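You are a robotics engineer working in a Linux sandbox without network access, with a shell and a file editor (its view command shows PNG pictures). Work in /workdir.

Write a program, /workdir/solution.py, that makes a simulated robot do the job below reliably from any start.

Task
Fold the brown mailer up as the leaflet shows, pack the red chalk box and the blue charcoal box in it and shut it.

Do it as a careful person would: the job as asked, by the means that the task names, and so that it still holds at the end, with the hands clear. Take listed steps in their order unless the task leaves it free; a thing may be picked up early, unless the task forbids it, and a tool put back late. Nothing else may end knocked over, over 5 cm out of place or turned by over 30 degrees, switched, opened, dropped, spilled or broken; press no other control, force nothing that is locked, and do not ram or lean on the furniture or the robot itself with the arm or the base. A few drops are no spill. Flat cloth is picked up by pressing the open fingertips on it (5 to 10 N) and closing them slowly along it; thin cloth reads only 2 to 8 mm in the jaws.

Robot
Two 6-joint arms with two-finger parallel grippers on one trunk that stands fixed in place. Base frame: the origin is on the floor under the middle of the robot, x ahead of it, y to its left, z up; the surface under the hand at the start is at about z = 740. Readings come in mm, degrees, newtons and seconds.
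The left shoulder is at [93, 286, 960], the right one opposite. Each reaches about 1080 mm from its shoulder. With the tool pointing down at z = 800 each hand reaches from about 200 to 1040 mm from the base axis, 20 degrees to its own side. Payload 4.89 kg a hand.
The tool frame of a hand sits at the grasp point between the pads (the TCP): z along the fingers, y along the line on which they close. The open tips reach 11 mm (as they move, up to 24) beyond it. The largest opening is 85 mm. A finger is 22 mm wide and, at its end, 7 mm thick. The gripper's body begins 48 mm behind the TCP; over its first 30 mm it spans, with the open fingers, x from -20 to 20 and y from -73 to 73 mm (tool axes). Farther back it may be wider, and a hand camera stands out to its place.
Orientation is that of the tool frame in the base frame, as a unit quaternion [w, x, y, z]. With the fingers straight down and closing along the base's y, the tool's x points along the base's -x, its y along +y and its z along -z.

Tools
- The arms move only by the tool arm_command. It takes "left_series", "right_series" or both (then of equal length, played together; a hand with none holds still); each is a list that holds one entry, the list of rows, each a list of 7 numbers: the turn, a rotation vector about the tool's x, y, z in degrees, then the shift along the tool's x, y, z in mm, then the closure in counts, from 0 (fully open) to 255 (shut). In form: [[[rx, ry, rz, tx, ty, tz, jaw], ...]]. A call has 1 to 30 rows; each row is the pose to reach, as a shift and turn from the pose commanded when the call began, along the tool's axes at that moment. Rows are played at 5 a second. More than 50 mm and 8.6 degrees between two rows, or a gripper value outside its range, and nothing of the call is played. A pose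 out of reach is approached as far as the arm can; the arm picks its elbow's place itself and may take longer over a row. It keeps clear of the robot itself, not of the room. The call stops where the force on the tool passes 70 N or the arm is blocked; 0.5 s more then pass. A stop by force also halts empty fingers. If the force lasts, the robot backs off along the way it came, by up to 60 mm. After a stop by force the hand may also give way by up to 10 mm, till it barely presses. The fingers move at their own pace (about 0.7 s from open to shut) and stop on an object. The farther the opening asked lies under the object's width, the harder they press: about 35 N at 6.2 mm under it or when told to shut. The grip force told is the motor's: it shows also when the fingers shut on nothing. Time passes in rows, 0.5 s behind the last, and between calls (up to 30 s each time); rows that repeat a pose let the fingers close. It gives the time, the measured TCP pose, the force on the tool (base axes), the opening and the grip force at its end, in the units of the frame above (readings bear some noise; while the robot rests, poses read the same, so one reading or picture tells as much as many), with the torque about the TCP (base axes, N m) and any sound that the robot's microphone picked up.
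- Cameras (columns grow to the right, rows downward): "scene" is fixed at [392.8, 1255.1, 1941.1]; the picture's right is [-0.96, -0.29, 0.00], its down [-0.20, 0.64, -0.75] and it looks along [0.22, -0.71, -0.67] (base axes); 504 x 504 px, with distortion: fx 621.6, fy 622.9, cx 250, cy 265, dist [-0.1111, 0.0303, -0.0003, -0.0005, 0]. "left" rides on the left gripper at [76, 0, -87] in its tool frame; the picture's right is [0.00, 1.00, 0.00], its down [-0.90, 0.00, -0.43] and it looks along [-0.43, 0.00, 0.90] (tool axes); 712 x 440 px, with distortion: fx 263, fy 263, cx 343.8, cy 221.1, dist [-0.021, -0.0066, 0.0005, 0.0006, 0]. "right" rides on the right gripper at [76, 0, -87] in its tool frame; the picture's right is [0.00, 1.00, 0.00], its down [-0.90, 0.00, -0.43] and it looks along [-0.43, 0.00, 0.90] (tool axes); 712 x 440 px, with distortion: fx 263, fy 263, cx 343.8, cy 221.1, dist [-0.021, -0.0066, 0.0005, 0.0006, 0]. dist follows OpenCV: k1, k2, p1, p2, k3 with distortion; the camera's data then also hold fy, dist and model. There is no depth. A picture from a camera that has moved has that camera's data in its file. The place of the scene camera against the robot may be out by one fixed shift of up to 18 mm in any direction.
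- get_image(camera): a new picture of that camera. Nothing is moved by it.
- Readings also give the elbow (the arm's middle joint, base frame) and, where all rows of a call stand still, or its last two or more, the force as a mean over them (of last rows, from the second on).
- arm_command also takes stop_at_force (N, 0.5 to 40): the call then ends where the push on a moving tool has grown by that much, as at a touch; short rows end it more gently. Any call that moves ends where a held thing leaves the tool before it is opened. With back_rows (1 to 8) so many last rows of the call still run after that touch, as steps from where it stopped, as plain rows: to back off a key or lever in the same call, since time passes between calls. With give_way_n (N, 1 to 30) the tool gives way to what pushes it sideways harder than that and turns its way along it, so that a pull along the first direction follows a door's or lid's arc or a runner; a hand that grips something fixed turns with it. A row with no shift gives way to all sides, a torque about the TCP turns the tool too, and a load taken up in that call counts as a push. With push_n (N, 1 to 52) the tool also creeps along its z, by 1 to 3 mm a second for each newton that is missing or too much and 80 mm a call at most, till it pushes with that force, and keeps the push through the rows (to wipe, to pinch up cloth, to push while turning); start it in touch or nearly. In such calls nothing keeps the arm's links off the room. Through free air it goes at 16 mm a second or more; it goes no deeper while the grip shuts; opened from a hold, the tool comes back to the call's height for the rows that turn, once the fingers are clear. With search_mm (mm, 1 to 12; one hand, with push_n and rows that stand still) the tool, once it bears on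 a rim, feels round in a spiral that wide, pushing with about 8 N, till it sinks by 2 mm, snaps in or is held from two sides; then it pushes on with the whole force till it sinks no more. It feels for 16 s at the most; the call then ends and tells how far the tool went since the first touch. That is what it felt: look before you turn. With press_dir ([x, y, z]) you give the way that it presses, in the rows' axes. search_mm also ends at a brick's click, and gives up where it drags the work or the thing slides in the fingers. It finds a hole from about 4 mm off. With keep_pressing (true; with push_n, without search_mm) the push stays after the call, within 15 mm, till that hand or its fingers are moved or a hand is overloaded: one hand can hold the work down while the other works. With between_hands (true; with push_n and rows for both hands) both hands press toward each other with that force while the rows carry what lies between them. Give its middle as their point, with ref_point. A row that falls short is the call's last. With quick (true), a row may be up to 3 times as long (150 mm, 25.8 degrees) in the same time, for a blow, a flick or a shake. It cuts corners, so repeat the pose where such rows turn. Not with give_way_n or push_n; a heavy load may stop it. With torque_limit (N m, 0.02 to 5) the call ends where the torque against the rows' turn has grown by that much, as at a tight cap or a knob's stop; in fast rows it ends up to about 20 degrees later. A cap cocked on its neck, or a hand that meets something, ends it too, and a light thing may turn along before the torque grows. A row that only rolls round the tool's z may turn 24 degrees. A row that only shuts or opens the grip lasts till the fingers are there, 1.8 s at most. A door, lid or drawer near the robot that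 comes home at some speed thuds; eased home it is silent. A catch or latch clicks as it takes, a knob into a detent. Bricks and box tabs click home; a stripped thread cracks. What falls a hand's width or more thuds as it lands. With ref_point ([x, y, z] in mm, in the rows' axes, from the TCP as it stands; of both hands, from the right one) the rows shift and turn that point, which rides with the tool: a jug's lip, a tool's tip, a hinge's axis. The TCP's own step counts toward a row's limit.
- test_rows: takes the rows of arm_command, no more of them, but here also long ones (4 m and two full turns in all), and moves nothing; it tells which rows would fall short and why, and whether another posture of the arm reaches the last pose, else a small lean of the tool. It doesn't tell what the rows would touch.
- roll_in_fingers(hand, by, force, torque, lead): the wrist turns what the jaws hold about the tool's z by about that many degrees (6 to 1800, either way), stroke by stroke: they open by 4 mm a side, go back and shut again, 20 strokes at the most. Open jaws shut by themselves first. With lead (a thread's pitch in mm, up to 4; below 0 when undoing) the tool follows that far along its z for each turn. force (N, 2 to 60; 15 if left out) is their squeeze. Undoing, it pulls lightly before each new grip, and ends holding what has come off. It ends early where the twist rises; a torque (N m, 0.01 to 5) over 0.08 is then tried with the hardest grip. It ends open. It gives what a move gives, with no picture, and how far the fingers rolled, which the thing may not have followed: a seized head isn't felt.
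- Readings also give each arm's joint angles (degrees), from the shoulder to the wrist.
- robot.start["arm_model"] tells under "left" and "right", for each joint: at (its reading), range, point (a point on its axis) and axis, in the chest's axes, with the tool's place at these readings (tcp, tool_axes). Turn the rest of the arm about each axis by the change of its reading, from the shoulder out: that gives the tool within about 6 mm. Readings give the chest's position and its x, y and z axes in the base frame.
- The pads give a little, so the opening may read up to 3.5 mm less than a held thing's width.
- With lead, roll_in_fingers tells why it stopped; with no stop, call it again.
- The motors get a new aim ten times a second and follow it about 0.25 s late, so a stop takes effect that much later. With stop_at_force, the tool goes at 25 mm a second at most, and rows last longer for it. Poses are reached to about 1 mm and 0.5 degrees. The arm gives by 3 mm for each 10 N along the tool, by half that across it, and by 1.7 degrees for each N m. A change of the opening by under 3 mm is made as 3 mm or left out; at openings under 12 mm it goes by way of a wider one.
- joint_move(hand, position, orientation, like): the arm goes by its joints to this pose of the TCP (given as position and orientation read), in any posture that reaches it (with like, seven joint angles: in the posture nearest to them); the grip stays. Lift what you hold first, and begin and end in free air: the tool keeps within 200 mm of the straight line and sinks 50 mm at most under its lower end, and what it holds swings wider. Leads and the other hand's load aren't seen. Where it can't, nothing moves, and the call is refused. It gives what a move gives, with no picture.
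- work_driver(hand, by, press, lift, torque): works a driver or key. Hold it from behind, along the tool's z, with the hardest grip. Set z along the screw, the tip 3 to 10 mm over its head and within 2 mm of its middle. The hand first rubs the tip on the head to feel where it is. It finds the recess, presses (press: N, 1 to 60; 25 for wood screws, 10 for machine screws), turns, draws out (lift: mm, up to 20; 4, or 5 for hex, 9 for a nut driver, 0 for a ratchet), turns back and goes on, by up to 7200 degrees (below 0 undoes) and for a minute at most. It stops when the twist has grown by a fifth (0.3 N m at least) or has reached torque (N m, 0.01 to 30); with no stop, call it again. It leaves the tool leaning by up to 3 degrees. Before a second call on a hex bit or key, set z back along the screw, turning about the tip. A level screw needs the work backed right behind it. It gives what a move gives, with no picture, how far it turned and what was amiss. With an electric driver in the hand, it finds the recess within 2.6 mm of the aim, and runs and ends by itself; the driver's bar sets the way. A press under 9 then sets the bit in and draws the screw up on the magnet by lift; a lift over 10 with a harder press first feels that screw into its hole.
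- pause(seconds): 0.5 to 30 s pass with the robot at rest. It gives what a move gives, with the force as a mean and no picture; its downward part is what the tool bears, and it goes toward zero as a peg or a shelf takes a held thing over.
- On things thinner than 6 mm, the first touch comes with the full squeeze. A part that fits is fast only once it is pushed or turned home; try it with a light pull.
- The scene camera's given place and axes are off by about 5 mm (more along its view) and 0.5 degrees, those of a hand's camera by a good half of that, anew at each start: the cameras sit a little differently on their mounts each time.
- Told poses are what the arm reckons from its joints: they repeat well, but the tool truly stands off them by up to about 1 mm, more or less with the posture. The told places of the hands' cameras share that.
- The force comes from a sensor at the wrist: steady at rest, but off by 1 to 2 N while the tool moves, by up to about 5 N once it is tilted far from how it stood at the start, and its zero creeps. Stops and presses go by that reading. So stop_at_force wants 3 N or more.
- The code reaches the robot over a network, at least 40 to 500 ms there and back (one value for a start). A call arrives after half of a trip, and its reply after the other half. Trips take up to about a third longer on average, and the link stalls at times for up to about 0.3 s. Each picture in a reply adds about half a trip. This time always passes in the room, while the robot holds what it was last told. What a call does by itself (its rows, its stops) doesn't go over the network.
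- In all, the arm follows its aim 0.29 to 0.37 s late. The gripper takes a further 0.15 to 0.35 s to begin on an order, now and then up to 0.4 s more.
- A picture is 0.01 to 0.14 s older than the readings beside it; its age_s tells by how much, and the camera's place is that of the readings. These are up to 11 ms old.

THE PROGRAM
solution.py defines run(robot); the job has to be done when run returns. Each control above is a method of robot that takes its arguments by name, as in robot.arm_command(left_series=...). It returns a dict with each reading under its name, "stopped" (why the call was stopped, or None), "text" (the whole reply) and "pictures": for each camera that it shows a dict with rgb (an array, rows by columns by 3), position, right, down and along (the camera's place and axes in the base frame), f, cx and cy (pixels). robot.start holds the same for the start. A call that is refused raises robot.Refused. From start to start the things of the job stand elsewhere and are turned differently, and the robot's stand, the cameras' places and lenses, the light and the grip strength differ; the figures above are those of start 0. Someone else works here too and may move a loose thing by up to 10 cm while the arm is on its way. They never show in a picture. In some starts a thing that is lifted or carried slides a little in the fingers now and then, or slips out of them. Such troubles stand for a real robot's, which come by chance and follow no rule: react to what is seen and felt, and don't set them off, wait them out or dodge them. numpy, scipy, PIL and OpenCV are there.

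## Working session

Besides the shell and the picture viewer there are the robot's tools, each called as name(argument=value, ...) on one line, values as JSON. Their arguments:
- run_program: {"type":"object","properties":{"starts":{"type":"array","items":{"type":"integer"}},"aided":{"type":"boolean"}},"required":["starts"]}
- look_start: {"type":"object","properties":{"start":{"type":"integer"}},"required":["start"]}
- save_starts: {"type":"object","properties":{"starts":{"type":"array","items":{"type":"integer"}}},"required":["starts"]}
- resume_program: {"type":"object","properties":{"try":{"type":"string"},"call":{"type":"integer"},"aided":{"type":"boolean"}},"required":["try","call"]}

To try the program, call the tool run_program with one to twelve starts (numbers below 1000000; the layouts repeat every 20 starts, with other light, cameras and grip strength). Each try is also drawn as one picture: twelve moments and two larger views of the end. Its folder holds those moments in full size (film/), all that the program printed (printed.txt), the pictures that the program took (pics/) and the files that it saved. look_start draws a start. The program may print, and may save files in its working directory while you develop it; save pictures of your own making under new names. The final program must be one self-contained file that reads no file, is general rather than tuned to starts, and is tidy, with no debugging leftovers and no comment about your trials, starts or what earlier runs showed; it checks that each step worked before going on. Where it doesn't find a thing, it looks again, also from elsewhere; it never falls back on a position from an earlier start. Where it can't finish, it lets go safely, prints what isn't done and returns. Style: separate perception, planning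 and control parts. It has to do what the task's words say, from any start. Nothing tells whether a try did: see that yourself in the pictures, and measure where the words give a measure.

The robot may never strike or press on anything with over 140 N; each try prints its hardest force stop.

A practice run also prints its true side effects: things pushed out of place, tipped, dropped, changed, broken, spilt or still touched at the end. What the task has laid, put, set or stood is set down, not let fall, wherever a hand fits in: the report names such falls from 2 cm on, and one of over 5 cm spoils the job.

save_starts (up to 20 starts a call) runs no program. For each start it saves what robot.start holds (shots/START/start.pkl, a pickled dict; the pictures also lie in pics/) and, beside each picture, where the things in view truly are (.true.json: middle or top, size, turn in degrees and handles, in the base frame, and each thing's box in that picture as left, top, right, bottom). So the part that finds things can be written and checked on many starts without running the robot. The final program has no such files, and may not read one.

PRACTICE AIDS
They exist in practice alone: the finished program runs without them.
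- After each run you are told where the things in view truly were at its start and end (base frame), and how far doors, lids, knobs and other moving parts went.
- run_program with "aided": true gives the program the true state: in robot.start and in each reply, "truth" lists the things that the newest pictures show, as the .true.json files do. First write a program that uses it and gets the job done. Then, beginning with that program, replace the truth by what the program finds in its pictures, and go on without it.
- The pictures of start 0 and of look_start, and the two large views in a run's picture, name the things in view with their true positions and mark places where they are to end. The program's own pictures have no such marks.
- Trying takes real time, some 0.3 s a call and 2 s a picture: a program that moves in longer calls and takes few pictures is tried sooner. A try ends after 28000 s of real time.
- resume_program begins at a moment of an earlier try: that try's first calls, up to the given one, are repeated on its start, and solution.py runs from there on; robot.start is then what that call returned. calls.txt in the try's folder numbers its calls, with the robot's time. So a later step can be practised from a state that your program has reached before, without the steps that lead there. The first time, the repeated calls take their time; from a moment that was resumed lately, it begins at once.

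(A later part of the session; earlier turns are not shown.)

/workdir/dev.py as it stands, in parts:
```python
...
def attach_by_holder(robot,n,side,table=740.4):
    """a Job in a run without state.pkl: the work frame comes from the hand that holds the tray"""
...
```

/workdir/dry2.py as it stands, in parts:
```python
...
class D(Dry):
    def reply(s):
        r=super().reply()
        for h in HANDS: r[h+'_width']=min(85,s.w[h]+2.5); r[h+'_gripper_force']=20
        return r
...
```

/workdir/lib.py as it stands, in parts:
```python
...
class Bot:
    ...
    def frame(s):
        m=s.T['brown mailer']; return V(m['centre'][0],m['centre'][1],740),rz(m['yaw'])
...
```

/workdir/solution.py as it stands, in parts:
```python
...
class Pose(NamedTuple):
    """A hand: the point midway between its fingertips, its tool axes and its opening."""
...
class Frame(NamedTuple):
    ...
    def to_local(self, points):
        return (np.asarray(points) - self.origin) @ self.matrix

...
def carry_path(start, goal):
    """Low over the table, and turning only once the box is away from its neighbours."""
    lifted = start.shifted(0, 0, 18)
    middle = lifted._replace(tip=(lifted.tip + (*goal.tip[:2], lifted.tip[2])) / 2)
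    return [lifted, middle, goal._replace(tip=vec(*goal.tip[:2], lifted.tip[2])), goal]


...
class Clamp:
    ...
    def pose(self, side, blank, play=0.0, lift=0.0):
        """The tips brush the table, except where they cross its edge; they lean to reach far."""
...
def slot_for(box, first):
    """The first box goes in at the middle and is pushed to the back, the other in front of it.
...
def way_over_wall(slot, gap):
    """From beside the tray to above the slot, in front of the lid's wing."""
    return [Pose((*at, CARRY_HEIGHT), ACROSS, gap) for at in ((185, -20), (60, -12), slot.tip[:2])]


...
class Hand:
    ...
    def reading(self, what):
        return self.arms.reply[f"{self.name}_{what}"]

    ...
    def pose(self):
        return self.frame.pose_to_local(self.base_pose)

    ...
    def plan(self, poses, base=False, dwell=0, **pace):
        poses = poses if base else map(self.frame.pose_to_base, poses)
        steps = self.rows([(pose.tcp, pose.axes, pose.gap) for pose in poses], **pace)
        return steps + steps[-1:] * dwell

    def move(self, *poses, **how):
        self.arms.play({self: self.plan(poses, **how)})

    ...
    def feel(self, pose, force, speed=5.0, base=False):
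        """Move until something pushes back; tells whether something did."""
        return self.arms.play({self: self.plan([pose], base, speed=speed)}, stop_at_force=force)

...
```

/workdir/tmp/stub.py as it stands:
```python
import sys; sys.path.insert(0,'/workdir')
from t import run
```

run_program(starts=[42,44,46,49,51,54,57], aided=false)

```text
start 42: the program ran to its end; ended at 787 s after 330 calls; force stops 0; side effects: none; picture: runs/078_start42/film.png
truly, at the start (base frame, mm): brown mailer middle [784.0, -66.0, 741.0], turned -141.0 degrees; red chalk box middle [733.0, -330.0, 748.0], turned -158.0 degrees; brown mailer inside top [786.0, -69.0, 743.0], turned -141.0 degrees; blue charcoal box middle [832.0, 363.0, 748.0], turned 141.0 degrees; brown mailer right inner wall middle [642.0, -179.0, 741.0], turned to 0.0 degrees (shut 90.0, open 0.0); brown mailer right wall top middle [667.0, -159.0, 741.0], turned to -0.0 degrees (shut 90.0, open 0.0); brown mailer right back ear middle [749.0, -195.0, 741.0], turned to 0.0 degrees (shut 90.0, open 0.0); brown mailer right outer wall middle [692.0, -139.0, 741.0], turned to -0.0 degrees (shut 90.0, open 0.0); brown mailer right lid wing middle [807.0, -252.0, 741.0], turned to 0.0 degrees (shut 90.0, open 0.0); brown mailer right front ear middle [651.0, -71.0, 741.0], turned to -0.0 degrees (shut 90.0, open 0.0); brown mailer back wall middle [834.0, -129.0, 741.0], turned to -0.0 degrees (shut 90.0, open 0.0); brown mailer lid middle [883.0, -191.0, 741.0], turned to -0.0 degrees (shut 90.0, open 0.0); brown mailer left front ear middle [819.0, 63.0, 741.0], turned to -0.0 degrees (shut 90.0, open 0.0); brown mailer tuck flap middle [930.0, -249.0, 741.0], turned to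 -0.0 degrees (shut 90.0, open 0.0); brown mailer front wall middle [734.0, -3.0, 741.0], turned to 0.0 degrees (shut 90.0, open 0.0); brown mailer left outer wall middle [876.0, 7.0, 741.0], turned to -0.0 degrees (shut 90.0, open 0.0)
truly, at the end (base frame, mm): brown mailer middle [674.0, 0.0, 741.0], turned -90.0 degrees; red chalk box middle [663.0, -12.0, 751.0], turned -91.0 degrees; brown mailer inside top [678.0, 0.0, 743.0], turned -90.0 degrees; blue charcoal box middle [706.0, 5.0, 751.0], turned 90.0 degrees; brown mailer left wall top middle [674.0, 85.0, 800.0], turned to 89.8 degrees (shut 90.0, open 0.0); brown mailer right wall top middle [673.0, -85.0, 799.0], turned to 90.5 degrees (shut 90.0, open 0.0); brown mailer left outer wall middle [674.0, 88.0, 771.0], turned to 89.5 degrees (shut 90.0, open 0.0); brown mailer right outer wall middle [673.0, -89.0, 771.0], turned to 89.5 degrees (shut 90.0, open 0.0); brown mailer left lid wing middle [675.0, 76.0, 776.0], turned to 91.9 degrees (shut 90.0, open 0.0); brown mailer right lid wing middle [674.0, -77.0, 776.0], turned to 91.8 degrees (shut 90.0, open 0.0); brown mailer left inner wall middle [674.0, 81.0, 771.0], turned to 89.5 degrees (shut 90.0, open 0.0); brown mailer right inner wall middle [673.0, -82.0, 771.0], turned to 88.8 degrees (shut 90.0, open 0.0); brown mailer lid middle [674.0, 0.0, 797.0], turned to 91.4 degrees (shut 90.0, open 0.0); brown mailer front wall middle [622.0, 0.0, 770.0], turned to 89.1 degrees (shut 90.0, open 0.0); brown mailer tuck flap middle [625.0, 0.0, 769.0], turned to 88.2 degrees (shut 90.0, open 0.0); brown mailer back wall middle [725.0, 0.0, 771.0], turned to 91.3 degrees (shut 90.0, open 0.0)
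truly, parts that move: brown mailer right inner wall turns from 90 (shut) to 0 (open) degrees: 0 at the start, 0 to 110.6 on the way, 88.8 at the end; brown mailer right wall top turns from 90 (shut) to 0 (open) degrees: -0 at the start, -0 to 94.9 on the way, 90.5 at the end; brown mailer right back ear turns from 90 (shut) to 0 (open) degrees: 0 at the start, -24.1 to 143.4 on the way, 89.5 at the end; brown mailer right outer wall turns from 90 (shut) to 0 (open) degrees: -0 at the start, -0 to 90.8 on the way, 89.5 at the end; brown mailer right lid wing turns from 90 (shut) to 0 (open) degrees: 0 at the start, 0 to 160.3 on the way, 91.8 at the end; brown mailer right front ear turns from 90 (shut) to 0 (open) degrees: -0 at the start, -27.9 to 146.6 on the way, 89.4 at the end; brown mailer back wall turns from 90 (shut) to 0 (open) degrees: -0 at the start, -0.2 to 145.1 on the way, 91.3 at the end; brown mailer lid turns from 90 (shut) to 0 (open) degrees: -0 at the start, -62.5 to 91.4 on the way, 91.4 at the end
The mailer is folded, packed and shut.

start 44: the program ran to its end; ended at 894 s after 323 calls; force stops 0; side effects: order chalks was dropped, not set down; red chalk box was let fall 7 cm into its place; picture: runs/078_start44/film.png
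truly, at the start (base frame, mm): brown mailer middle [742.0, 54.0, 741.0], turned -103.0 degrees; red chalk box middle [777.0, -254.0, 748.0], turned 103.0 degrees; brown mailer inside top [746.0, 53.0, 743.0], turned -103.0 degrees; blue charcoal box middle [825.0, 327.0, 748.0], turned -97.0 degrees; brown mailer right inner wall middle [700.0, -122.0, 741.0], turned to -0.0 degrees (shut 90.0, open 0.0); brown mailer right front ear middle [640.0, -32.0, 741.0], turned to -0.0 degrees (shut 90.0, open 0.0); brown mailer left front ear middle [690.0, 177.0, 741.0], turned to -0.0 degrees (shut 90.0, open 0.0); brown mailer right wall top middle [707.0, -92.0, 741.0], turned to -0.0 degrees (shut 90.0, open 0.0); brown mailer left inner wall middle [784.0, 231.0, 741.0], turned to -0.0 degrees (shut 90.0, open 0.0); brown mailer left wall top middle [776.0, 200.0, 741.0], turned to -0.0 degrees (shut 90.0, open 0.0); brown mailer right outer wall middle [715.0, -60.0, 741.0], turned to -0.0 degrees (shut 90.0, open 0.0); brown mailer left outer wall middle [769.0, 168.0, 741.0], turned to -0.0 degrees (shut 90.0, open 0.0); brown mailer front wall middle [664.0, 73.0, 741.0], turned to 0.0 degrees (shut 90.0, open 0.0); brown mailer left back ear middle [844.0, 140.0, 741.0], turned to 0.0 degrees (shut 90.0, open 0.0); brown mailer right back ear middle [794.0, -69.0, 741.0], turned to 0.0 degrees (shut 90.0, open 0.0); brown mailer back wall middle [820.0, 35.0, 741.0], turned to -0.0 degrees (shut 90.0, open 0.0)
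truly, at the end (base frame, mm): brown mailer middle [724.0, 0.0, 741.0], turned -90.0 degrees; red chalk box middle [707.0, -4.0, 751.0], turned 91.0 degrees; brown mailer inside top [728.0, 0.0, 743.0], turned -90.0 degrees; blue charcoal box middle [756.0, 8.0, 751.0], turned -91.0 degrees; brown mailer left wall top middle [724.0, 85.0, 799.0], turned to 91.9 degrees (shut 90.0, open 0.0); brown mailer right wall top middle [724.0, -85.0, 799.0], turned to 91.0 degrees (shut 90.0, open 0.0); brown mailer left outer wall middle [724.0, 88.0, 771.0], turned to 89.5 degrees (shut 90.0, open 0.0); brown mailer right outer wall middle [724.0, -89.0, 771.0], turned to 89.5 degrees (shut 90.0, open 0.0); brown mailer left lid wing middle [725.0, 76.0, 776.0], turned to 92.7 degrees (shut 90.0, open 0.0); brown mailer right lid wing middle [725.0, -76.0, 776.0], turned to 94.3 degrees (shut 90.0, open 0.0); brown mailer left inner wall middle [724.0, 81.0, 771.0], turned to 87.4 degrees (shut 90.0, open 0.0); brown mailer right inner wall middle [724.0, -82.0, 771.0], turned to 88.3 degrees (shut 90.0, open 0.0); brown mailer lid middle [724.0, 0.0, 797.0], turned to 91.4 degrees (shut 90.0, open 0.0); brown mailer front wall middle [672.0, 0.0, 770.0], turned to 89.1 degrees (shut 90.0, open 0.0); brown mailer tuck flap middle [675.0, 0.0, 769.0], turned to 88.2 degrees (shut 90.0, open 0.0); brown mailer back wall middle [775.0, 0.0, 771.0], turned to 91.3 degrees (shut 90.0, open 0.0)
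truly, parts that move: brown mailer right inner wall turns from 90 (shut) to 0 (open) degrees: -0 at the start, -0 to 110.3 on the way, 88.3 at the end; brown mailer right front ear turns from 90 (shut) to 0 (open) degrees: -0 at the start, -27 to 146.4 on the way, 89.4 at the end; brown mailer left front ear turns from 90 (shut) to 0 (open) degrees: -0 at the start, -27 to 151 on the way, 89.4 at the end; brown mailer right wall top turns from 90 (shut) to 0 (open) degrees: -0 at the start, -0 to 94.9 on the way, 91 at the end; brown mailer left inner wall turns from 90 (shut) to 0 (open) degrees: -0 at the start, -0 to 99.2 on the way, 87.4 at the end; brown mailer left wall top turns from 90 (shut) to 0 (open) degrees: -0 at the start, -0 to 99.3 on the way, 91.9 at the end; brown mailer right outer wall turns from 90 (shut) to 0 (open) degrees: -0 at the start, -0 to 90.4 on the way, 89.5 at the end; brown mailer left outer wall turns from 90 (shut) to 0 (open) degrees: -0 at the start, -0 to 90.4 on the way, 89.5 at the end
The mailer is folded, packed and shut.

start 46: the program ran to its end; ended at 805 s after 312 calls; force stops 0; side effects: none; picture: runs/078_start46/film.png
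truly, at the start (base frame, mm): brown mailer middle [744.0, 221.0, 741.0], turned -67.0 degrees; red chalk box middle [849.0, -151.0, 748.0], turned -15.0 degrees; brown mailer inside top [748.0, 223.0, 743.0], turned -67.0 degrees; blue charcoal box middle [849.0, 488.0, 748.0], turned -9.0 degrees; brown mailer left inner wall middle [672.0, 388.0, 741.0], turned to -0.0 degrees (shut 90.0, open 0.0); brown mailer left wall top middle [684.0, 359.0, 741.0], turned to -0.0 degrees (shut 90.0, open 0.0); brown mailer left front ear middle [629.0, 288.0, 741.0], turned to -0.0 degrees (shut 90.0, open 0.0); brown mailer right front ear middle [714.0, 91.0, 741.0], turned to -0.0 degrees (shut 90.0, open 0.0); brown mailer left outer wall middle [697.0, 329.0, 741.0], turned to -0.0 degrees (shut 90.0, open 0.0); brown mailer right inner wall middle [816.0, 55.0, 741.0], turned to -0.0 degrees (shut 90.0, open 0.0); brown mailer right wall top middle [803.0, 84.0, 741.0], turned to -0.0 degrees (shut 90.0, open 0.0); brown mailer right outer wall middle [791.0, 114.0, 741.0], turned to -0.0 degrees (shut 90.0, open 0.0); brown mailer left back ear middle [774.0, 351.0, 741.0], turned to 0.0 degrees (shut 90.0, open 0.0); brown mailer front wall middle [670.0, 189.0, 741.0], turned to 0.0 degrees (shut 90.0, open 0.0); brown mailer right back ear middle [859.0, 154.0, 741.0], turned to 0.0 degrees (shut 90.0, open 0.0); brown mailer left lid wing middle [851.0, 375.0, 741.0], turned to 0.0 degrees (shut 90.0, open 0.0)
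truly, at the end (base frame, mm): brown mailer middle [674.0, 0.0, 741.0], turned -90.0 degrees; red chalk box middle [663.0, -11.0, 751.0], turned 88.0 degrees; brown mailer inside top [678.0, 0.0, 743.0], turned -90.0 degrees; blue charcoal box middle [706.0, 5.0, 751.0], turned -90.0 degrees; brown mailer right wall top middle [674.0, -86.0, 800.0], turned to 90.3 degrees (shut 90.0, open 0.0); brown mailer left wall top middle [675.0, 85.0, 800.0], turned to 89.2 degrees (shut 90.0, open 0.0); brown mailer right outer wall middle [674.0, -89.0, 771.0], turned to 89.5 degrees (shut 90.0, open 0.0); brown mailer left outer wall middle [675.0, 88.0, 771.0], turned to 89.5 degrees (shut 90.0, open 0.0); brown mailer left lid wing middle [676.0, 76.0, 776.0], turned to 90.9 degrees (shut 90.0, open 0.0); brown mailer right lid wing middle [675.0, -76.0, 776.0], turned to 94.0 degrees (shut 90.0, open 0.0); brown mailer right inner wall middle [674.0, -82.0, 771.0], turned to 89.0 degrees (shut 90.0, open 0.0); brown mailer left inner wall middle [675.0, 81.0, 771.0], turned to 90.1 degrees (shut 90.0, open 0.0); brown mailer lid middle [675.0, 0.0, 797.0], turned to 91.3 degrees (shut 90.0, open 0.0); brown mailer front wall middle [623.0, 0.0, 770.0], turned to 89.1 degrees (shut 90.0, open 0.0); brown mailer tuck flap middle [626.0, 0.0, 769.0], turned to 88.2 degrees (shut 90.0, open 0.0); brown mailer back wall middle [725.0, -1.0, 771.0], turned to 91.3 degrees (shut 90.0, open 0.0)
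truly, parts that move: brown mailer left inner wall turns from 90 (shut) to 0 (open) degrees: -0 at the start, -0 to 109.4 on the way, 90.1 at the end; brown mailer left wall top turns from 90 (shut) to 0 (open) degrees: -0 at the start, -0 to 99.3 on the way, 89.2 at the end; brown mailer left front ear turns from 90 (shut) to 0 (open) degrees: -0 at the start, -27.6 to 146.4 on the way, 89.4 at the end; brown mailer right front ear turns from 90 (shut) to 0 (open) degrees: -0 at the start, -27.6 to 149.5 on the way, 89.4 at the end; brown mailer left outer wall turns from 90 (shut) to 0 (open) degrees: -0 at the start, -0 to 90.4 on the way, 89.5 at the end; brown mailer right inner wall turns from 90 (shut) to 0 (open) degrees: -0 at the start, -0 to 111.2 on the way, 89 at the end; brown mailer right wall top turns from 90 (shut) to 0 (open) degrees: -0 at the start, -0 to 94.9 on the way, 90.3 at the end; brown mailer right outer wall turns from 90 (shut) to 0 (open) degrees: -0 at the start, -0 to 90.6 on the way, 89.5 at the end
The mailer is folded, packed and shut.

start 49: the program ran to its end; ended at 865 s after 313 calls; force stops 0; side effects: none; picture: runs/078_start49/film.png
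truly, at the start (base frame, mm): brown mailer middle [739.0, 25.0, 741.0], turned -99.0 degrees; red chalk box middle [809.0, -238.0, 748.0], turned -54.0 degrees; brown mailer inside top [743.0, 24.0, 743.0], turned -99.0 degrees; blue charcoal box middle [843.0, 354.0, 748.0], turned 155.0 degrees; brown mailer right inner wall middle [710.0, -154.0, 741.0], turned to -0.0 degrees (shut 90.0, open 0.0); brown mailer right wall top middle [715.0, -123.0, 741.0], turned to -0.0 degrees (shut 90.0, open 0.0); brown mailer left front ear middle [677.0, 143.0, 741.0], turned to -0.0 degrees (shut 90.0, open 0.0); brown mailer left inner wall middle [767.0, 204.0, 741.0], turned to -0.0 degrees (shut 90.0, open 0.0); brown mailer left wall top middle [762.0, 173.0, 741.0], turned to -0.0 degrees (shut 90.0, open 0.0); brown mailer right outer wall middle [720.0, -91.0, 741.0], turned to -0.0 degrees (shut 90.0, open 0.0); brown mailer left outer wall middle [757.0, 141.0, 741.0], turned to -0.0 degrees (shut 90.0, open 0.0); brown mailer right back ear middle [800.0, -93.0, 741.0], turned to 0.0 degrees (shut 90.0, open 0.0); brown mailer right front ear middle [644.0, -69.0, 741.0], turned to -0.0 degrees (shut 90.0, open 0.0); folded yellow t-shirt middle [980.0, -449.0, 777.0], turned -89.0 degrees; brown mailer right lid wing middle [881.0, -97.0, 741.0], turned to 0.0 degrees (shut 90.0, open 0.0); brown mailer front wall middle [659.0, 38.0, 741.0], turned to 0.0 degrees (shut 90.0, open 0.0)
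truly, at the end (base frame, mm): brown mailer middle [674.0, -1.0, 741.0], turned -90.0 degrees; red chalk box middle [662.0, -13.0, 751.0], turned -90.0 degrees; brown mailer inside top [678.0, -1.0, 743.0], turned -90.0 degrees; blue charcoal box middle [705.0, 5.0, 751.0], turned 90.0 degrees; brown mailer right wall top middle [674.0, -86.0, 799.0], turned to 91.2 degrees (shut 90.0, open 0.0); brown mailer left wall top middle [674.0, 85.0, 800.0], turned to 89.2 degrees (shut 90.0, open 0.0); brown mailer right outer wall middle [673.0, -89.0, 771.0], turned to 89.5 degrees (shut 90.0, open 0.0); brown mailer left outer wall middle [674.0, 88.0, 771.0], turned to 89.5 degrees (shut 90.0, open 0.0); brown mailer right lid wing middle [675.0, -76.0, 776.0], turned to 95.1 degrees (shut 90.0, open 0.0); brown mailer left lid wing middle [675.0, 75.0, 776.0], turned to 92.8 degrees (shut 90.0, open 0.0); brown mailer right inner wall middle [674.0, -82.0, 771.0], turned to 88.1 degrees (shut 90.0, open 0.0); brown mailer left inner wall middle [674.0, 81.0, 771.0], turned to 90.1 degrees (shut 90.0, open 0.0); brown mailer lid middle [674.0, -1.0, 797.0], turned to 91.4 degrees (shut 90.0, open 0.0); brown mailer front wall middle [622.0, 0.0, 770.0], turned to 89.2 degrees (shut 90.0, open 0.0); brown mailer tuck flap middle [625.0, 0.0, 769.0], turned to 88.1 degrees (shut 90.0, open 0.0); brown mailer back wall middle [725.0, -1.0, 771.0], turned to 91.2 degrees (shut 90.0, open 0.0)
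truly, parts that move: brown mailer right inner wall turns from 90 (shut) to 0 (open) degrees: -0 at the start, -0 to 109.9 on the way, 88.1 at the end; brown mailer right wall top turns from 90 (shut) to 0 (open) degrees: -0 at the start, -0 to 95 on the way, 91.2 at the end; brown mailer left front ear turns from 90 (shut) to 0 (open) degrees: -0 at the start, -27.9 to 152.7 on the way, 89.4 at the end; brown mailer left inner wall turns from 90 (shut) to 0 (open) degrees: -0 at the start, -0 to 109.6 on the way, 90.1 at the end; brown mailer left wall top turns from 90 (shut) to 0 (open) degrees: -0 at the start, -0 to 99.5 on the way, 89.2 at the end; brown mailer right outer wall turns from 90 (shut) to 0 (open) degrees: -0 at the start, -0 to 90.4 on the way, 89.5 at the end; brown mailer left outer wall turns from 90 (shut) to 0 (open) degrees: -0 at the start, -0 to 90.4 on the way, 89.5 at the end; brown mailer right back ear turns from 90 (shut) to 0 (open) degrees: 0 at the start, -24 to 145.1 on the way, 89.5 at the end
The mailer is folded, packed and shut.

start 51: the program ran to its end; ended at 787 s after 325 calls; force stops 0; side effects: none; picture: runs/078_start51/film.png
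truly, at the start (base frame, mm): brown mailer middle [723.0, -4.0, 741.0], turned -113.0 degrees; red chalk box middle [851.0, -254.0, 748.0], turned -50.0 degrees; brown mailer inside top [726.0, -5.0, 743.0], turned -113.0 degrees; blue charcoal box middle [781.0, 363.0, 748.0], turned 161.0 degrees; brown mailer right inner wall middle [652.0, -171.0, 741.0], turned to -0.0 degrees (shut 90.0, open 0.0); brown mailer right wall top middle [664.0, -142.0, 741.0], turned to -0.0 degrees (shut 90.0, open 0.0); brown mailer right back ear middle [754.0, -134.0, 741.0], turned to 0.0 degrees (shut 90.0, open 0.0); brown mailer right outer wall middle [677.0, -112.0, 741.0], turned to -0.0 degrees (shut 90.0, open 0.0); brown mailer right lid wing middle [831.0, -157.0, 741.0], turned to 0.0 degrees (shut 90.0, open 0.0); brown mailer right front ear middle [608.0, -72.0, 741.0], turned to -0.0 degrees (shut 90.0, open 0.0); brown mailer back wall middle [797.0, -35.0, 741.0], turned to -0.0 degrees (shut 90.0, open 0.0); brown mailer lid middle [870.0, -66.0, 741.0], turned to -0.0 degrees (shut 90.0, open 0.0); brown mailer front wall middle [649.0, 27.0, 741.0], turned to 0.0 degrees (shut 90.0, open 0.0); brown mailer tuck flap middle [939.0, -96.0, 741.0], turned to -0.0 degrees (shut 90.0, open 0.0); brown mailer left front ear middle [692.0, 126.0, 741.0], turned to -0.0 degrees (shut 90.0, open 0.0); brown mailer left inner wall middle [794.0, 163.0, 741.0], turned to -0.0 degrees (shut 90.0, open 0.0)
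truly, at the end (base frame, mm): brown mailer middle [673.0, 0.0, 741.0], turned -90.0 degrees; red chalk box middle [663.0, -12.0, 751.0], turned -90.0 degrees; brown mailer inside top [677.0, 0.0, 743.0], turned -90.0 degrees; blue charcoal box middle [705.0, 4.0, 751.0], turned 90.0 degrees; brown mailer right wall top middle [673.0, -85.0, 799.0], turned to 90.6 degrees (shut 90.0, open 0.0); brown mailer left wall top middle [674.0, 85.0, 800.0], turned to 90.0 degrees (shut 90.0, open 0.0); brown mailer right outer wall middle [673.0, -89.0, 771.0], turned to 89.5 degrees (shut 90.0, open 0.0); brown mailer left outer wall middle [674.0, 88.0, 771.0], turned to 89.5 degrees (shut 90.0, open 0.0); brown mailer right lid wing middle [674.0, -76.0, 776.0], turned to 94.5 degrees (shut 90.0, open 0.0); brown mailer right inner wall middle [673.0, -82.0, 771.0], turned to 88.6 degrees (shut 90.0, open 0.0); brown mailer left lid wing middle [675.0, 76.0, 776.0], turned to 92.3 degrees (shut 90.0, open 0.0); brown mailer left inner wall middle [674.0, 81.0, 771.0], turned to 89.3 degrees (shut 90.0, open 0.0); brown mailer lid middle [674.0, 0.0, 797.0], turned to 91.4 degrees (shut 90.0, open 0.0); brown mailer front wall middle [621.0, 0.0, 770.0], turned to 89.1 degrees (shut 90.0, open 0.0); brown mailer tuck flap middle [624.0, 0.0, 769.0], turned to 88.2 degrees (shut 90.0, open 0.0); brown mailer back wall middle [724.0, 0.0, 771.0], turned to 91.3 degrees (shut 90.0, open 0.0)
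truly, parts that move: brown mailer right inner wall turns from 90 (shut) to 0 (open) degrees: -0 at the start, -0 to 110.7 on the way, 88.6 at the end; brown mailer right wall top turns from 90 (shut) to 0 (open) degrees: -0 at the start, -0 to 94.3 on the way, 90.6 at the end; brown mailer right back ear turns from 90 (shut) to 0 (open) degrees: 0 at the start, -24 to 146.4 on the way, 89.5 at the end; brown mailer right outer wall turns from 90 (shut) to 0 (open) degrees: -0 at the start, -0 to 91 on the way, 89.5 at the end; brown mailer right lid wing turns from 90 (shut) to 0 (open) degrees: 0 at the start, 0 to 164.7 on the way, 94.5 at the end; brown mailer right front ear turns from 90 (shut) to 0 (open) degrees: -0 at the start, -26.3 to 147.9 on the way, 89.4 at the end; brown mailer back wall turns from 90 (shut) to 0 (open) degrees: -0 at the start, -0.2 to 145.1 on the way, 91.3 at the end; brown mailer lid turns from 90 (shut) to 0 (open) degrees: -0 at the start, -62.9 to 91.4 on the way, 91.4 at the end
The mailer is folded, packed and shut.

start 54: the program ran to its end; ended at 932 s after 376 calls; force stops 0; side effects: none; picture: runs/078_start54/film.png
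truly, at the start (base frame, mm): brown mailer middle [781.0, 103.0, 741.0], turned -64.0 degrees; red chalk box middle [838.0, -239.0, 748.0], turned -107.0 degrees; brown mailer inside top [784.0, 105.0, 743.0], turned -64.0 degrees; blue charcoal box middle [729.0, 366.0, 748.0], turned 21.0 degrees; brown mailer right front ear middle [756.0, -28.0, 741.0], turned to -0.0 degrees (shut 90.0, open 0.0); brown mailer front wall middle [708.0, 69.0, 741.0], turned to 0.0 degrees (shut 90.0, open 0.0); brown mailer left inner wall middle [702.0, 267.0, 741.0], turned to -0.0 degrees (shut 90.0, open 0.0); brown mailer left front ear middle [663.0, 166.0, 741.0], turned to -0.0 degrees (shut 90.0, open 0.0); brown mailer left wall top middle [716.0, 238.0, 741.0], turned to -0.0 degrees (shut 90.0, open 0.0); brown mailer right wall top middle [846.0, -32.0, 741.0], turned to -0.0 degrees (shut 90.0, open 0.0); brown mailer right outer wall middle [832.0, -2.0, 741.0], turned to -0.0 degrees (shut 90.0, open 0.0); brown mailer right inner wall middle [859.0, -60.0, 741.0], turned to -0.0 degrees (shut 90.0, open 0.0); brown mailer left outer wall middle [730.0, 209.0, 741.0], turned to -0.0 degrees (shut 90.0, open 0.0); brown mailer left back ear middle [805.0, 235.0, 741.0], turned to 0.0 degrees (shut 90.0, open 0.0); brown mailer right back ear middle [899.0, 41.0, 741.0], turned to 0.0 degrees (shut 90.0, open 0.0)
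truly, at the end (base frame, mm): brown mailer middle [674.0, -1.0, 741.0], turned -91.0 degrees; red chalk box middle [665.0, -10.0, 751.0], turned -91.0 degrees; brown mailer inside top [678.0, -1.0, 743.0], turned -91.0 degrees; blue charcoal box middle [706.0, 8.0, 751.0], turned -91.0 degrees; brown mailer left wall top middle [675.0, 84.0, 800.0], turned to 89.7 degrees (shut 90.0, open 0.0); brown mailer right wall top middle [673.0, -86.0, 799.0], turned to 90.9 degrees (shut 90.0, open 0.0); brown mailer left outer wall middle [675.0, 88.0, 771.0], turned to 89.5 degrees (shut 90.0, open 0.0); brown mailer right outer wall middle [673.0, -89.0, 771.0], turned to 89.5 degrees (shut 90.0, open 0.0); brown mailer left lid wing middle [676.0, 75.0, 776.0], turned to 91.5 degrees (shut 90.0, open 0.0); brown mailer left inner wall middle [675.0, 80.0, 771.0], turned to 89.6 degrees (shut 90.0, open 0.0); brown mailer right lid wing middle [674.0, -77.0, 776.0], turned to 92.0 degrees (shut 90.0, open 0.0); brown mailer right inner wall middle [673.0, -82.0, 771.0], turned to 88.4 degrees (shut 90.0, open 0.0); brown mailer lid middle [675.0, -1.0, 797.0], turned to 91.4 degrees (shut 90.0, open 0.0); brown mailer front wall middle [622.0, 0.0, 770.0], turned to 89.2 degrees (shut 90.0, open 0.0); brown mailer tuck flap middle [625.0, 0.0, 769.0], turned to 88.2 degrees (shut 90.0, open 0.0); brown mailer back wall middle [725.0, -1.0, 771.0], turned to 91.3 degrees (shut 90.0, open 0.0)
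truly, parts that move: brown mailer right front ear turns from 90 (shut) to 0 (open) degrees: -0 at the start, -24.7 to 150.3 on the way, 89.4 at the end; brown mailer front wall turns from 90 (shut) to 0 (open) degrees: 0 at the start, -0.5 to 145.3 on the way, 89.2 at the end; brown mailer left inner wall turns from 90 (shut) to 0 (open) degrees: -0 at the start, -0 to 109.8 on the way, 89.6 at the end; brown mailer left front ear turns from 90 (shut) to 0 (open) degrees: -0 at the start, -24.7 to 145.3 on the way, 89.4 at the end; brown mailer left wall top turns from 90 (shut) to 0 (open) degrees: -0 at the start, -0 to 99.4 on the way, 89.7 at the end; brown mailer right wall top turns from 90 (shut) to 0 (open) degrees: -0 at the start, -0 to 95 on the way, 90.9 at the end; brown mailer right outer wall turns from 90 (shut) to 0 (open) degrees: -0 at the start, -0 to 90.4 on the way, 89.5 at the end; brown mailer right inner wall turns from 90 (shut) to 0 (open) degrees: -0 at the start, -0 to 109.3 on the way, 88.4 at the end
The mailer is folded, packed and shut.

start 57: the program ran to its end; ended at 841 s after 324 calls; force stops 0; side effects: none; picture: runs/078_start57/film.png
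truly, at the start (base frame, mm): brown mailer middle [745.0, 8.0, 741.0], turned -112.0 degrees; red chalk box middle [780.0, -219.0, 748.0], turned -174.0 degrees; brown mailer inside top [749.0, 7.0, 743.0], turned -112.0 degrees; blue charcoal box middle [802.0, 440.0, 748.0], turned 47.0 degrees; brown mailer right inner wall middle [678.0, -160.0, 741.0], turned to -0.0 degrees (shut 90.0, open 0.0); brown mailer right wall top middle [690.0, -131.0, 741.0], turned to -0.0 degrees (shut 90.0, open 0.0); brown mailer left front ear middle [711.0, 137.0, 741.0], turned to -0.0 degrees (shut 90.0, open 0.0); brown mailer right front ear middle [632.0, -63.0, 741.0], turned to -0.0 degrees (shut 90.0, open 0.0); brown mailer right outer wall middle [702.0, -101.0, 741.0], turned to -0.0 degrees (shut 90.0, open 0.0); brown mailer left inner wall middle [812.0, 176.0, 741.0], turned to -0.0 degrees (shut 90.0, open 0.0); brown mailer left wall top middle [800.0, 147.0, 741.0], turned to -0.0 degrees (shut 90.0, open 0.0); brown mailer left outer wall middle [788.0, 117.0, 741.0], turned to -0.0 degrees (shut 90.0, open 0.0); brown mailer right back ear middle [779.0, -121.0, 741.0], turned to 0.0 degrees (shut 90.0, open 0.0); brown mailer front wall middle [670.0, 38.0, 741.0], turned to 0.0 degrees (shut 90.0, open 0.0)
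truly, at the end (base frame, mm): brown mailer middle [674.0, 0.0, 741.0], turned -90.0 degrees; red chalk box middle [665.0, -14.0, 751.0], turned -90.0 degrees; brown mailer inside top [678.0, 0.0, 743.0], turned -90.0 degrees; blue charcoal box middle [706.0, 5.0, 751.0], turned 90.0 degrees; brown mailer left wall top middle [674.0, 86.0, 800.0], turned to 90.2 degrees (shut 90.0, open 0.0); brown mailer right wall top middle [674.0, -85.0, 799.0], turned to 90.6 degrees (shut 90.0, open 0.0); brown mailer left outer wall middle [674.0, 89.0, 771.0], turned to 89.5 degrees (shut 90.0, open 0.0); brown mailer right outer wall middle [674.0, -88.0, 771.0], turned to 89.5 degrees (shut 90.0, open 0.0); brown mailer left lid wing middle [675.0, 76.0, 776.0], turned to 93.1 degrees (shut 90.0, open 0.0); brown mailer right lid wing middle [675.0, -75.0, 776.0], turned to 93.9 degrees (shut 90.0, open 0.0); brown mailer left inner wall middle [674.0, 82.0, 771.0], turned to 89.0 degrees (shut 90.0, open 0.0); brown mailer right inner wall middle [674.0, -81.0, 771.0], turned to 88.7 degrees (shut 90.0, open 0.0); brown mailer lid middle [674.0, 0.0, 797.0], turned to 91.4 degrees (shut 90.0, open 0.0); brown mailer front wall middle [622.0, 1.0, 770.0], turned to 89.2 degrees (shut 90.0, open 0.0); brown mailer tuck flap middle [625.0, 1.0, 769.0], turned to 88.1 degrees (shut 90.0, open 0.0); brown mailer back wall middle [725.0, 0.0, 771.0], turned to 91.2 degrees (shut 90.0, open 0.0)
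truly, parts that move: brown mailer right inner wall turns from 90 (shut) to 0 (open) degrees: -0 at the start, -0 to 111.1 on the way, 88.7 at the end; brown mailer right wall top turns from 90 (shut) to 0 (open) degrees: -0 at the start, -0 to 94.9 on the way, 90.6 at the end; brown mailer left front ear turns from 90 (shut) to 0 (open) degrees: -0 at the start, -30.5 to 148.9 on the way, 89.4 at the end; brown mailer right front ear turns from 90 (shut) to 0 (open) degrees: -0 at the start, -30.5 to 148 on the way, 89.4 at the end; brown mailer right outer wall turns from 90 (shut) to 0 (open) degrees: -0 at the start, -0 to 90.5 on the way, 89.5 at the end; brown mailer left inner wall turns from 90 (shut) to 0 (open) degrees: -0 at the start, -0 to 109.5 on the way, 89 at the end; brown mailer left wall top turns from 90 (shut) to 0 (open) degrees: -0 at the start, -0 to 99.1 on the way, 90.2 at the end; brown mailer left outer wall turns from 90 (shut) to 0 (open) degrees: -0 at the start, -0 to 90.4 on the way, 89.5 at the end
The mailer is folded, packed and shut.
```

```bash
cd /workdir; python - <<'E'
from PIL import Image
import glob
fs=sorted(glob.glob('/workdir/runs/077_start*/film.png'))+sorted(glob.glob('/workdir/runs/078_start*/film.png'))
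print([f.split('/')[-2] for f in fs])
out=Image.new('RGB',(1280,200*((len(fs)+1)//2)))
for i,f in enumerate(fs):
    im=Image.open(f); W,H=im.size
    out.paste(im.crop((0,600,W,H)).resize((640,200)),((i%2)*640,(i//2)*200))
out.save('/workdir/tmp/m.png')
E
```

```text
['077_start28', '077_start32', '077_start39', '077_start40', '077_start43', '077_start53', '077_start56', '078_start42', '078_start44', '078_start46', '078_start49', '078_start51', '078_start54', '078_start57']
```

View /workdir/tmp/m.png

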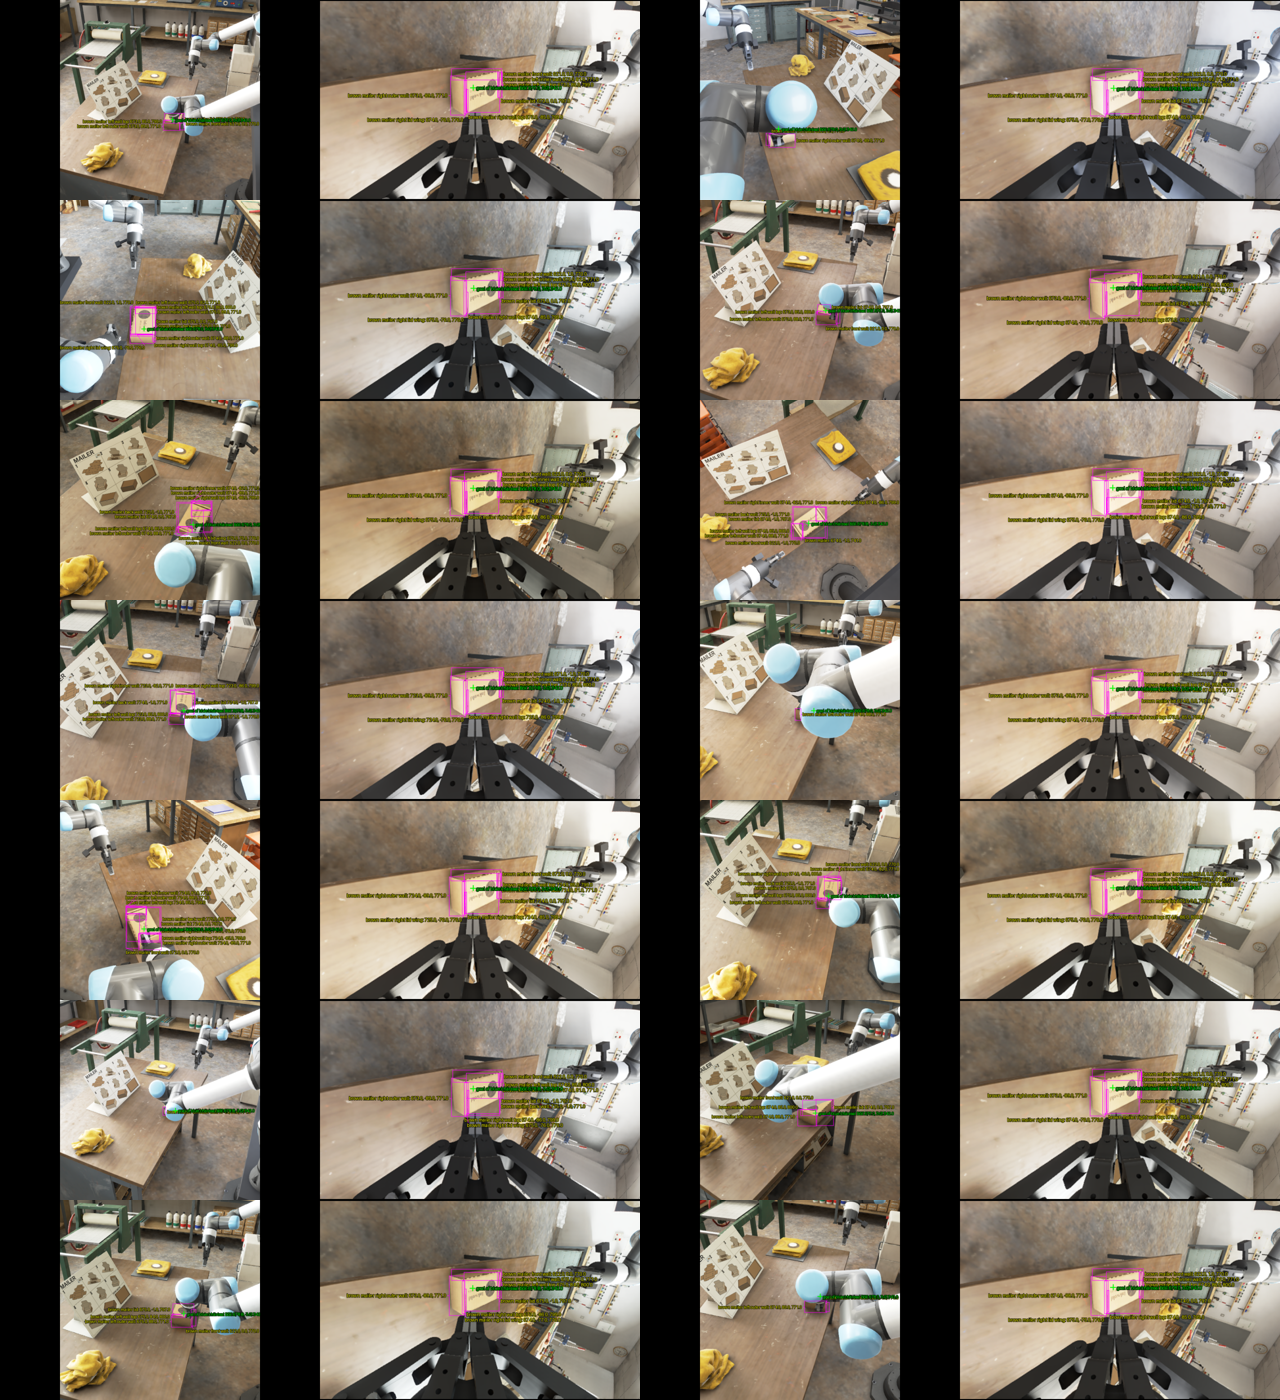

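```bash
cd /workdir; ls runs/078_start44 runs/078_start44/pics; tail -62 runs/078_start44/calls.txt | cut -c1-150; cat slip.py; sed -n '/^== 11/,/^== 12/p' runs/074_start47/log.txt | cut -c1-170
```

```text
runs/078_start44:
calls.txt
film
film.png
pics
printed.txt
solution.py

runs/078_start44/pics:
000_left.json
000_left.png
000_right.json
000_right.png
000_scene.json
000_scene.png
002_right.json
002_right.png
003_left.json
003_left.png
030_right.json
030_right.png
042_right.json
042_right.png
043_left.json
043_left.png
046_right.json
046_right.png
047_left.json
047_left.png
056_right.json
056_right.png
057_left.json
057_left.png
283_left.json
283_left.png
292_left.json
292_left.png
296_left.json
296_left.png
307_left.json
307_left.png
320_right.json
320_right.png
336_right.json
336_right.png
338_right.json
338_right.png
340_right.json
340_right.png
343_right.json
343_right.png
262 731.1 s arm_command
263 732.5 s arm_command
264 737.4 s arm_command
265 739.2 s arm_command
266 742.4 s arm_command
267 744.8 s arm_command
268 746.3 s arm_command
269 748.7 s arm_command
270 751.6 s arm_command
271 752.0 s get_image
272 754.3 s arm_command
273 756.7 s arm_command
274 759.5 s arm_command
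275 765.3 s arm_command
276 766.6 s arm_command
277 771.8 s arm_command
278 775.2 s arm_command
279 780.6 s arm_command
280 783.4 s arm_command
281 786.0 s arm_command
282 787.9 s arm_command
283 793.1 s arm_command
284 795.6 s arm_command
285 797.4 s arm_command
286 797.7 s get_image
287 800.6 s arm_command
288 800.9 s get_image
289 802.8 s arm_command
290 803.1 s get_image
291 805.9 s arm_command
292 807.5 s arm_command
293 807.8 s get_image
294 810.6 s arm_command
295 814.4 s arm_command
296 815.8 s arm_command
297 817.1 s arm_command
298 819.9 s arm_command
299 821.9 s arm_command
300 823.1 s arm_command
301 826.5 s arm_command
302 828.6 s arm_command
303 831.8 s arm_command
304 834.0 s arm_command
305 836.1 s arm_command
306 837.7 s arm_command
307 840.1 s arm_command
308 842.3 s arm_command
309 843.7 s arm_command
310 846.6 s arm_command
311 849.3 s arm_command
312 853.3 s arm_command
313 861.0 s arm_command
314 869.5 s arm_command
315 872.7 s arm_command
316 877.7 s arm_command
317 879.0 s arm_command
318 881.0 s arm_command
319 882.9 s arm_command
320 886.3 s arm_command
321 888.4 s arm_command
322 890.6 s arm_command
323 894.2 s arm_command
"""dev: forced slips"""
import mailer as M
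def force(job,plan):
    real=M.Job.insert
    def insert(j,hand,box,slot):
        todo=plan.get(box)
        if not todo: return real(j,hand,box,slot)
        x,y,*tilt=todo.pop(0)
        start=j.pick(hand,box)
        beside,*over=map(hand.frame.pose_to_base,M.way_over_wall(slot,hand.gap))
        axes=M.turn(M.Z,tilt[0])@M.ACROSS if tilt else M.ACROSS
        hand.move(*M.carry_path(start,beside),hand.frame.pose_to_base(M.Pose((x,y,M.CARRY_HEIGHT),axes,hand.gap)),base=True,speed=35,dwell=2)
        hand.carrying=None; hand.grip(box.width+6); raise M.Slipped
    M.Job.insert=insert
def brief(spy):
    _l=spy.log
    def log(*a):
        s=' '.join(map(str,a)); spy.f.write(s+'\n'); spy.f.flush()
        w=s.split()
        k=[t for t in w if t.startswith(('blue=','red=','M='))]
        if any(not t.startswith('M=') for t in k) or 'stop' in s: print(w[0],w[2],*k,'STOP' if 'stop' in s else '')
    spy.log=log
== 11 pack the red chalk box (after call 274)
#275 t771.3 put_in.hold_tray l:F[ 0.3 -0.5  0. ] w31.9 g0.0 | blue=(0,32,12,180,0) 
#276 t773.1 put_in.hold_tray l:F[ 0.7 -1.1  1.2] w31.9 g0.0 |  
#277 t776.2 hold_tray.pinch_wall l:F[0.5 0.4 0.6] w9.5 g12.1 | M=(0,1,2,0,0) blue=(1,32,12,180,0) lbe=90 lfe=90 lin=89 ltop=92 rbe=90 rfe=90 
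#278 t778.5 let_go_of_wall.grip r:F[-0.9  0.5  1.5] w31.9 g0.1 | rbe=89 rfe=89 rtop=91 
#279 t780.0 hold_tray.let_go_of_wall r:F[-0.6  1.1  0.6] w31.9 g0.1 |  
#280 t782.4 put_in.hold_tray r:F[-0.8 -0.3 -1.8] w0.0 g15.6 | blue=(2,32,12,180,0) 
#281 t785.5 insert.pick r:F[0.3 0.6 0. ] w73.0 g0.0 | blue=(1,32,12,180,0) 
#282 tNone insert.pick  |  {'camera': 'right'}
#283 t788.3 insert.pick r:F[-0.4  0.6  0.4] w73.0 g0.0 |  
#284 t790.7 pick.feel r:F[0.5 1.1 0.4] w73.0 g0.1 | lfe=89 
#285 t793.5 pick.grips r:F[0.2 0.8 0.2] w44.8 g5.8 | red=(371,26,10,90,0) 
#286 t799.7 put_in.insert r:F[ 0.  -0.4 -0.6] w44.8 g18.5 | M=(1,1,2,0,0) blue=(2,32,12,180,0) lbe=89 red=(9,-11,87,180,2) 
#287 t803.5 insert.feel r:F[0.1 1.1 0.5] w44.8 g18.8 | M=(1,2,2,0,0) red=(9,-11,21,180,2) 
#288 t805.9 insert.grip r:F[1.8 1.2 0.1] w48.6 g0.1 | F=89 M=(1,1,2,0,0) blue=(2,31,12,179,0) lid=-35 red=(9,-11,12,180,0) 
#289 t807.9 put_in.insert r:F[-0.1  0.4  0.2] w49.0 g0.1 | blue=(2,32,12,179,0) 
#290 t810.1 put_in.seen_in_tray r:F[-0.4  1.  -0.4] w85.1 g0.1 | blue=(2,32,12,180,0) 
#291 tNone put_in.seen_in_tray  |  {'camera': 'right'}
#292 t812.3 pack.move_tray l:F[ 0.5 -1.2  0.4] w9.5 g13.0 |  
#293 t813.9 settle.seen_in_tray r:F[-0.4  0.9 -0.5] w85.1 g0.1 |  
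#294 tNone settle.seen_in_tray  |  {'camera': 'right'}
#295 t817.0 settle.feel_top r:F[-0.2  0.8  0.5] w0.0 g16.8 |  
#296 t820.8 feel_top.feel r:F[-0.2  0.6  0.9] w0.0 g16.1 | blue=(2,32,11,180,0) red=(9,-11,11,180,0) stopped in row 14 (right hand): the force on the tool changed by as m
#297 t822.2 settle.back_off r:F[0.7 0.3 0.2] w0.0 g16.3 | blue=(2,32,12,180,0) red=(9,-11,12,180,0) 
#298 t823.6 pack.settle r:F[-0.5  0.9 -0.5] w0.0 g16.3 |  
== 12 shut the lid (after call 298)
```

```bash
cd /workdir && cp tmp/stub.py solution.py && cat > t.py <<'E'
import dev, mailer as M, numpy as np
def run(robot):
    job,spy=dev.attach_by_holder(robot,274,M.LEFT)
    hand=job.right; box=M.RED; hand.gap=box.width-3.5; hand.carrying=box
    print('grip',hand.width,hand.reading('gripper_force'),'tip',hand.pose.tip)
    slot=M.slot_for(box,False)
    beside,*over=map(hand.frame.pose_to_base,M.way_over_wall(slot,hand.gap))
    way=[*M.carry_path(hand.base_pose,beside),*over]
    print([np.round(hand.frame.to_local(s[0])).astype(int).tolist() for s in hand.plan(way,base=True,speed=35)][-9:],len(hand.plan(way,base=True,speed=35)))
    try:
        hand.move(*way,base=True,speed=35,dwell=2)
        hand.feel(M.Pose(slot.tip,M.ACROSS,hand.gap),force=6)
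    except M.Slipped:
        print('SLIPPED; tip',hand.pose.tip)
    print([l for l in job.arms.reply['text'].split('\n') if 'stop' in l or 'heard' in l])
E
```

```text
(no output)
```

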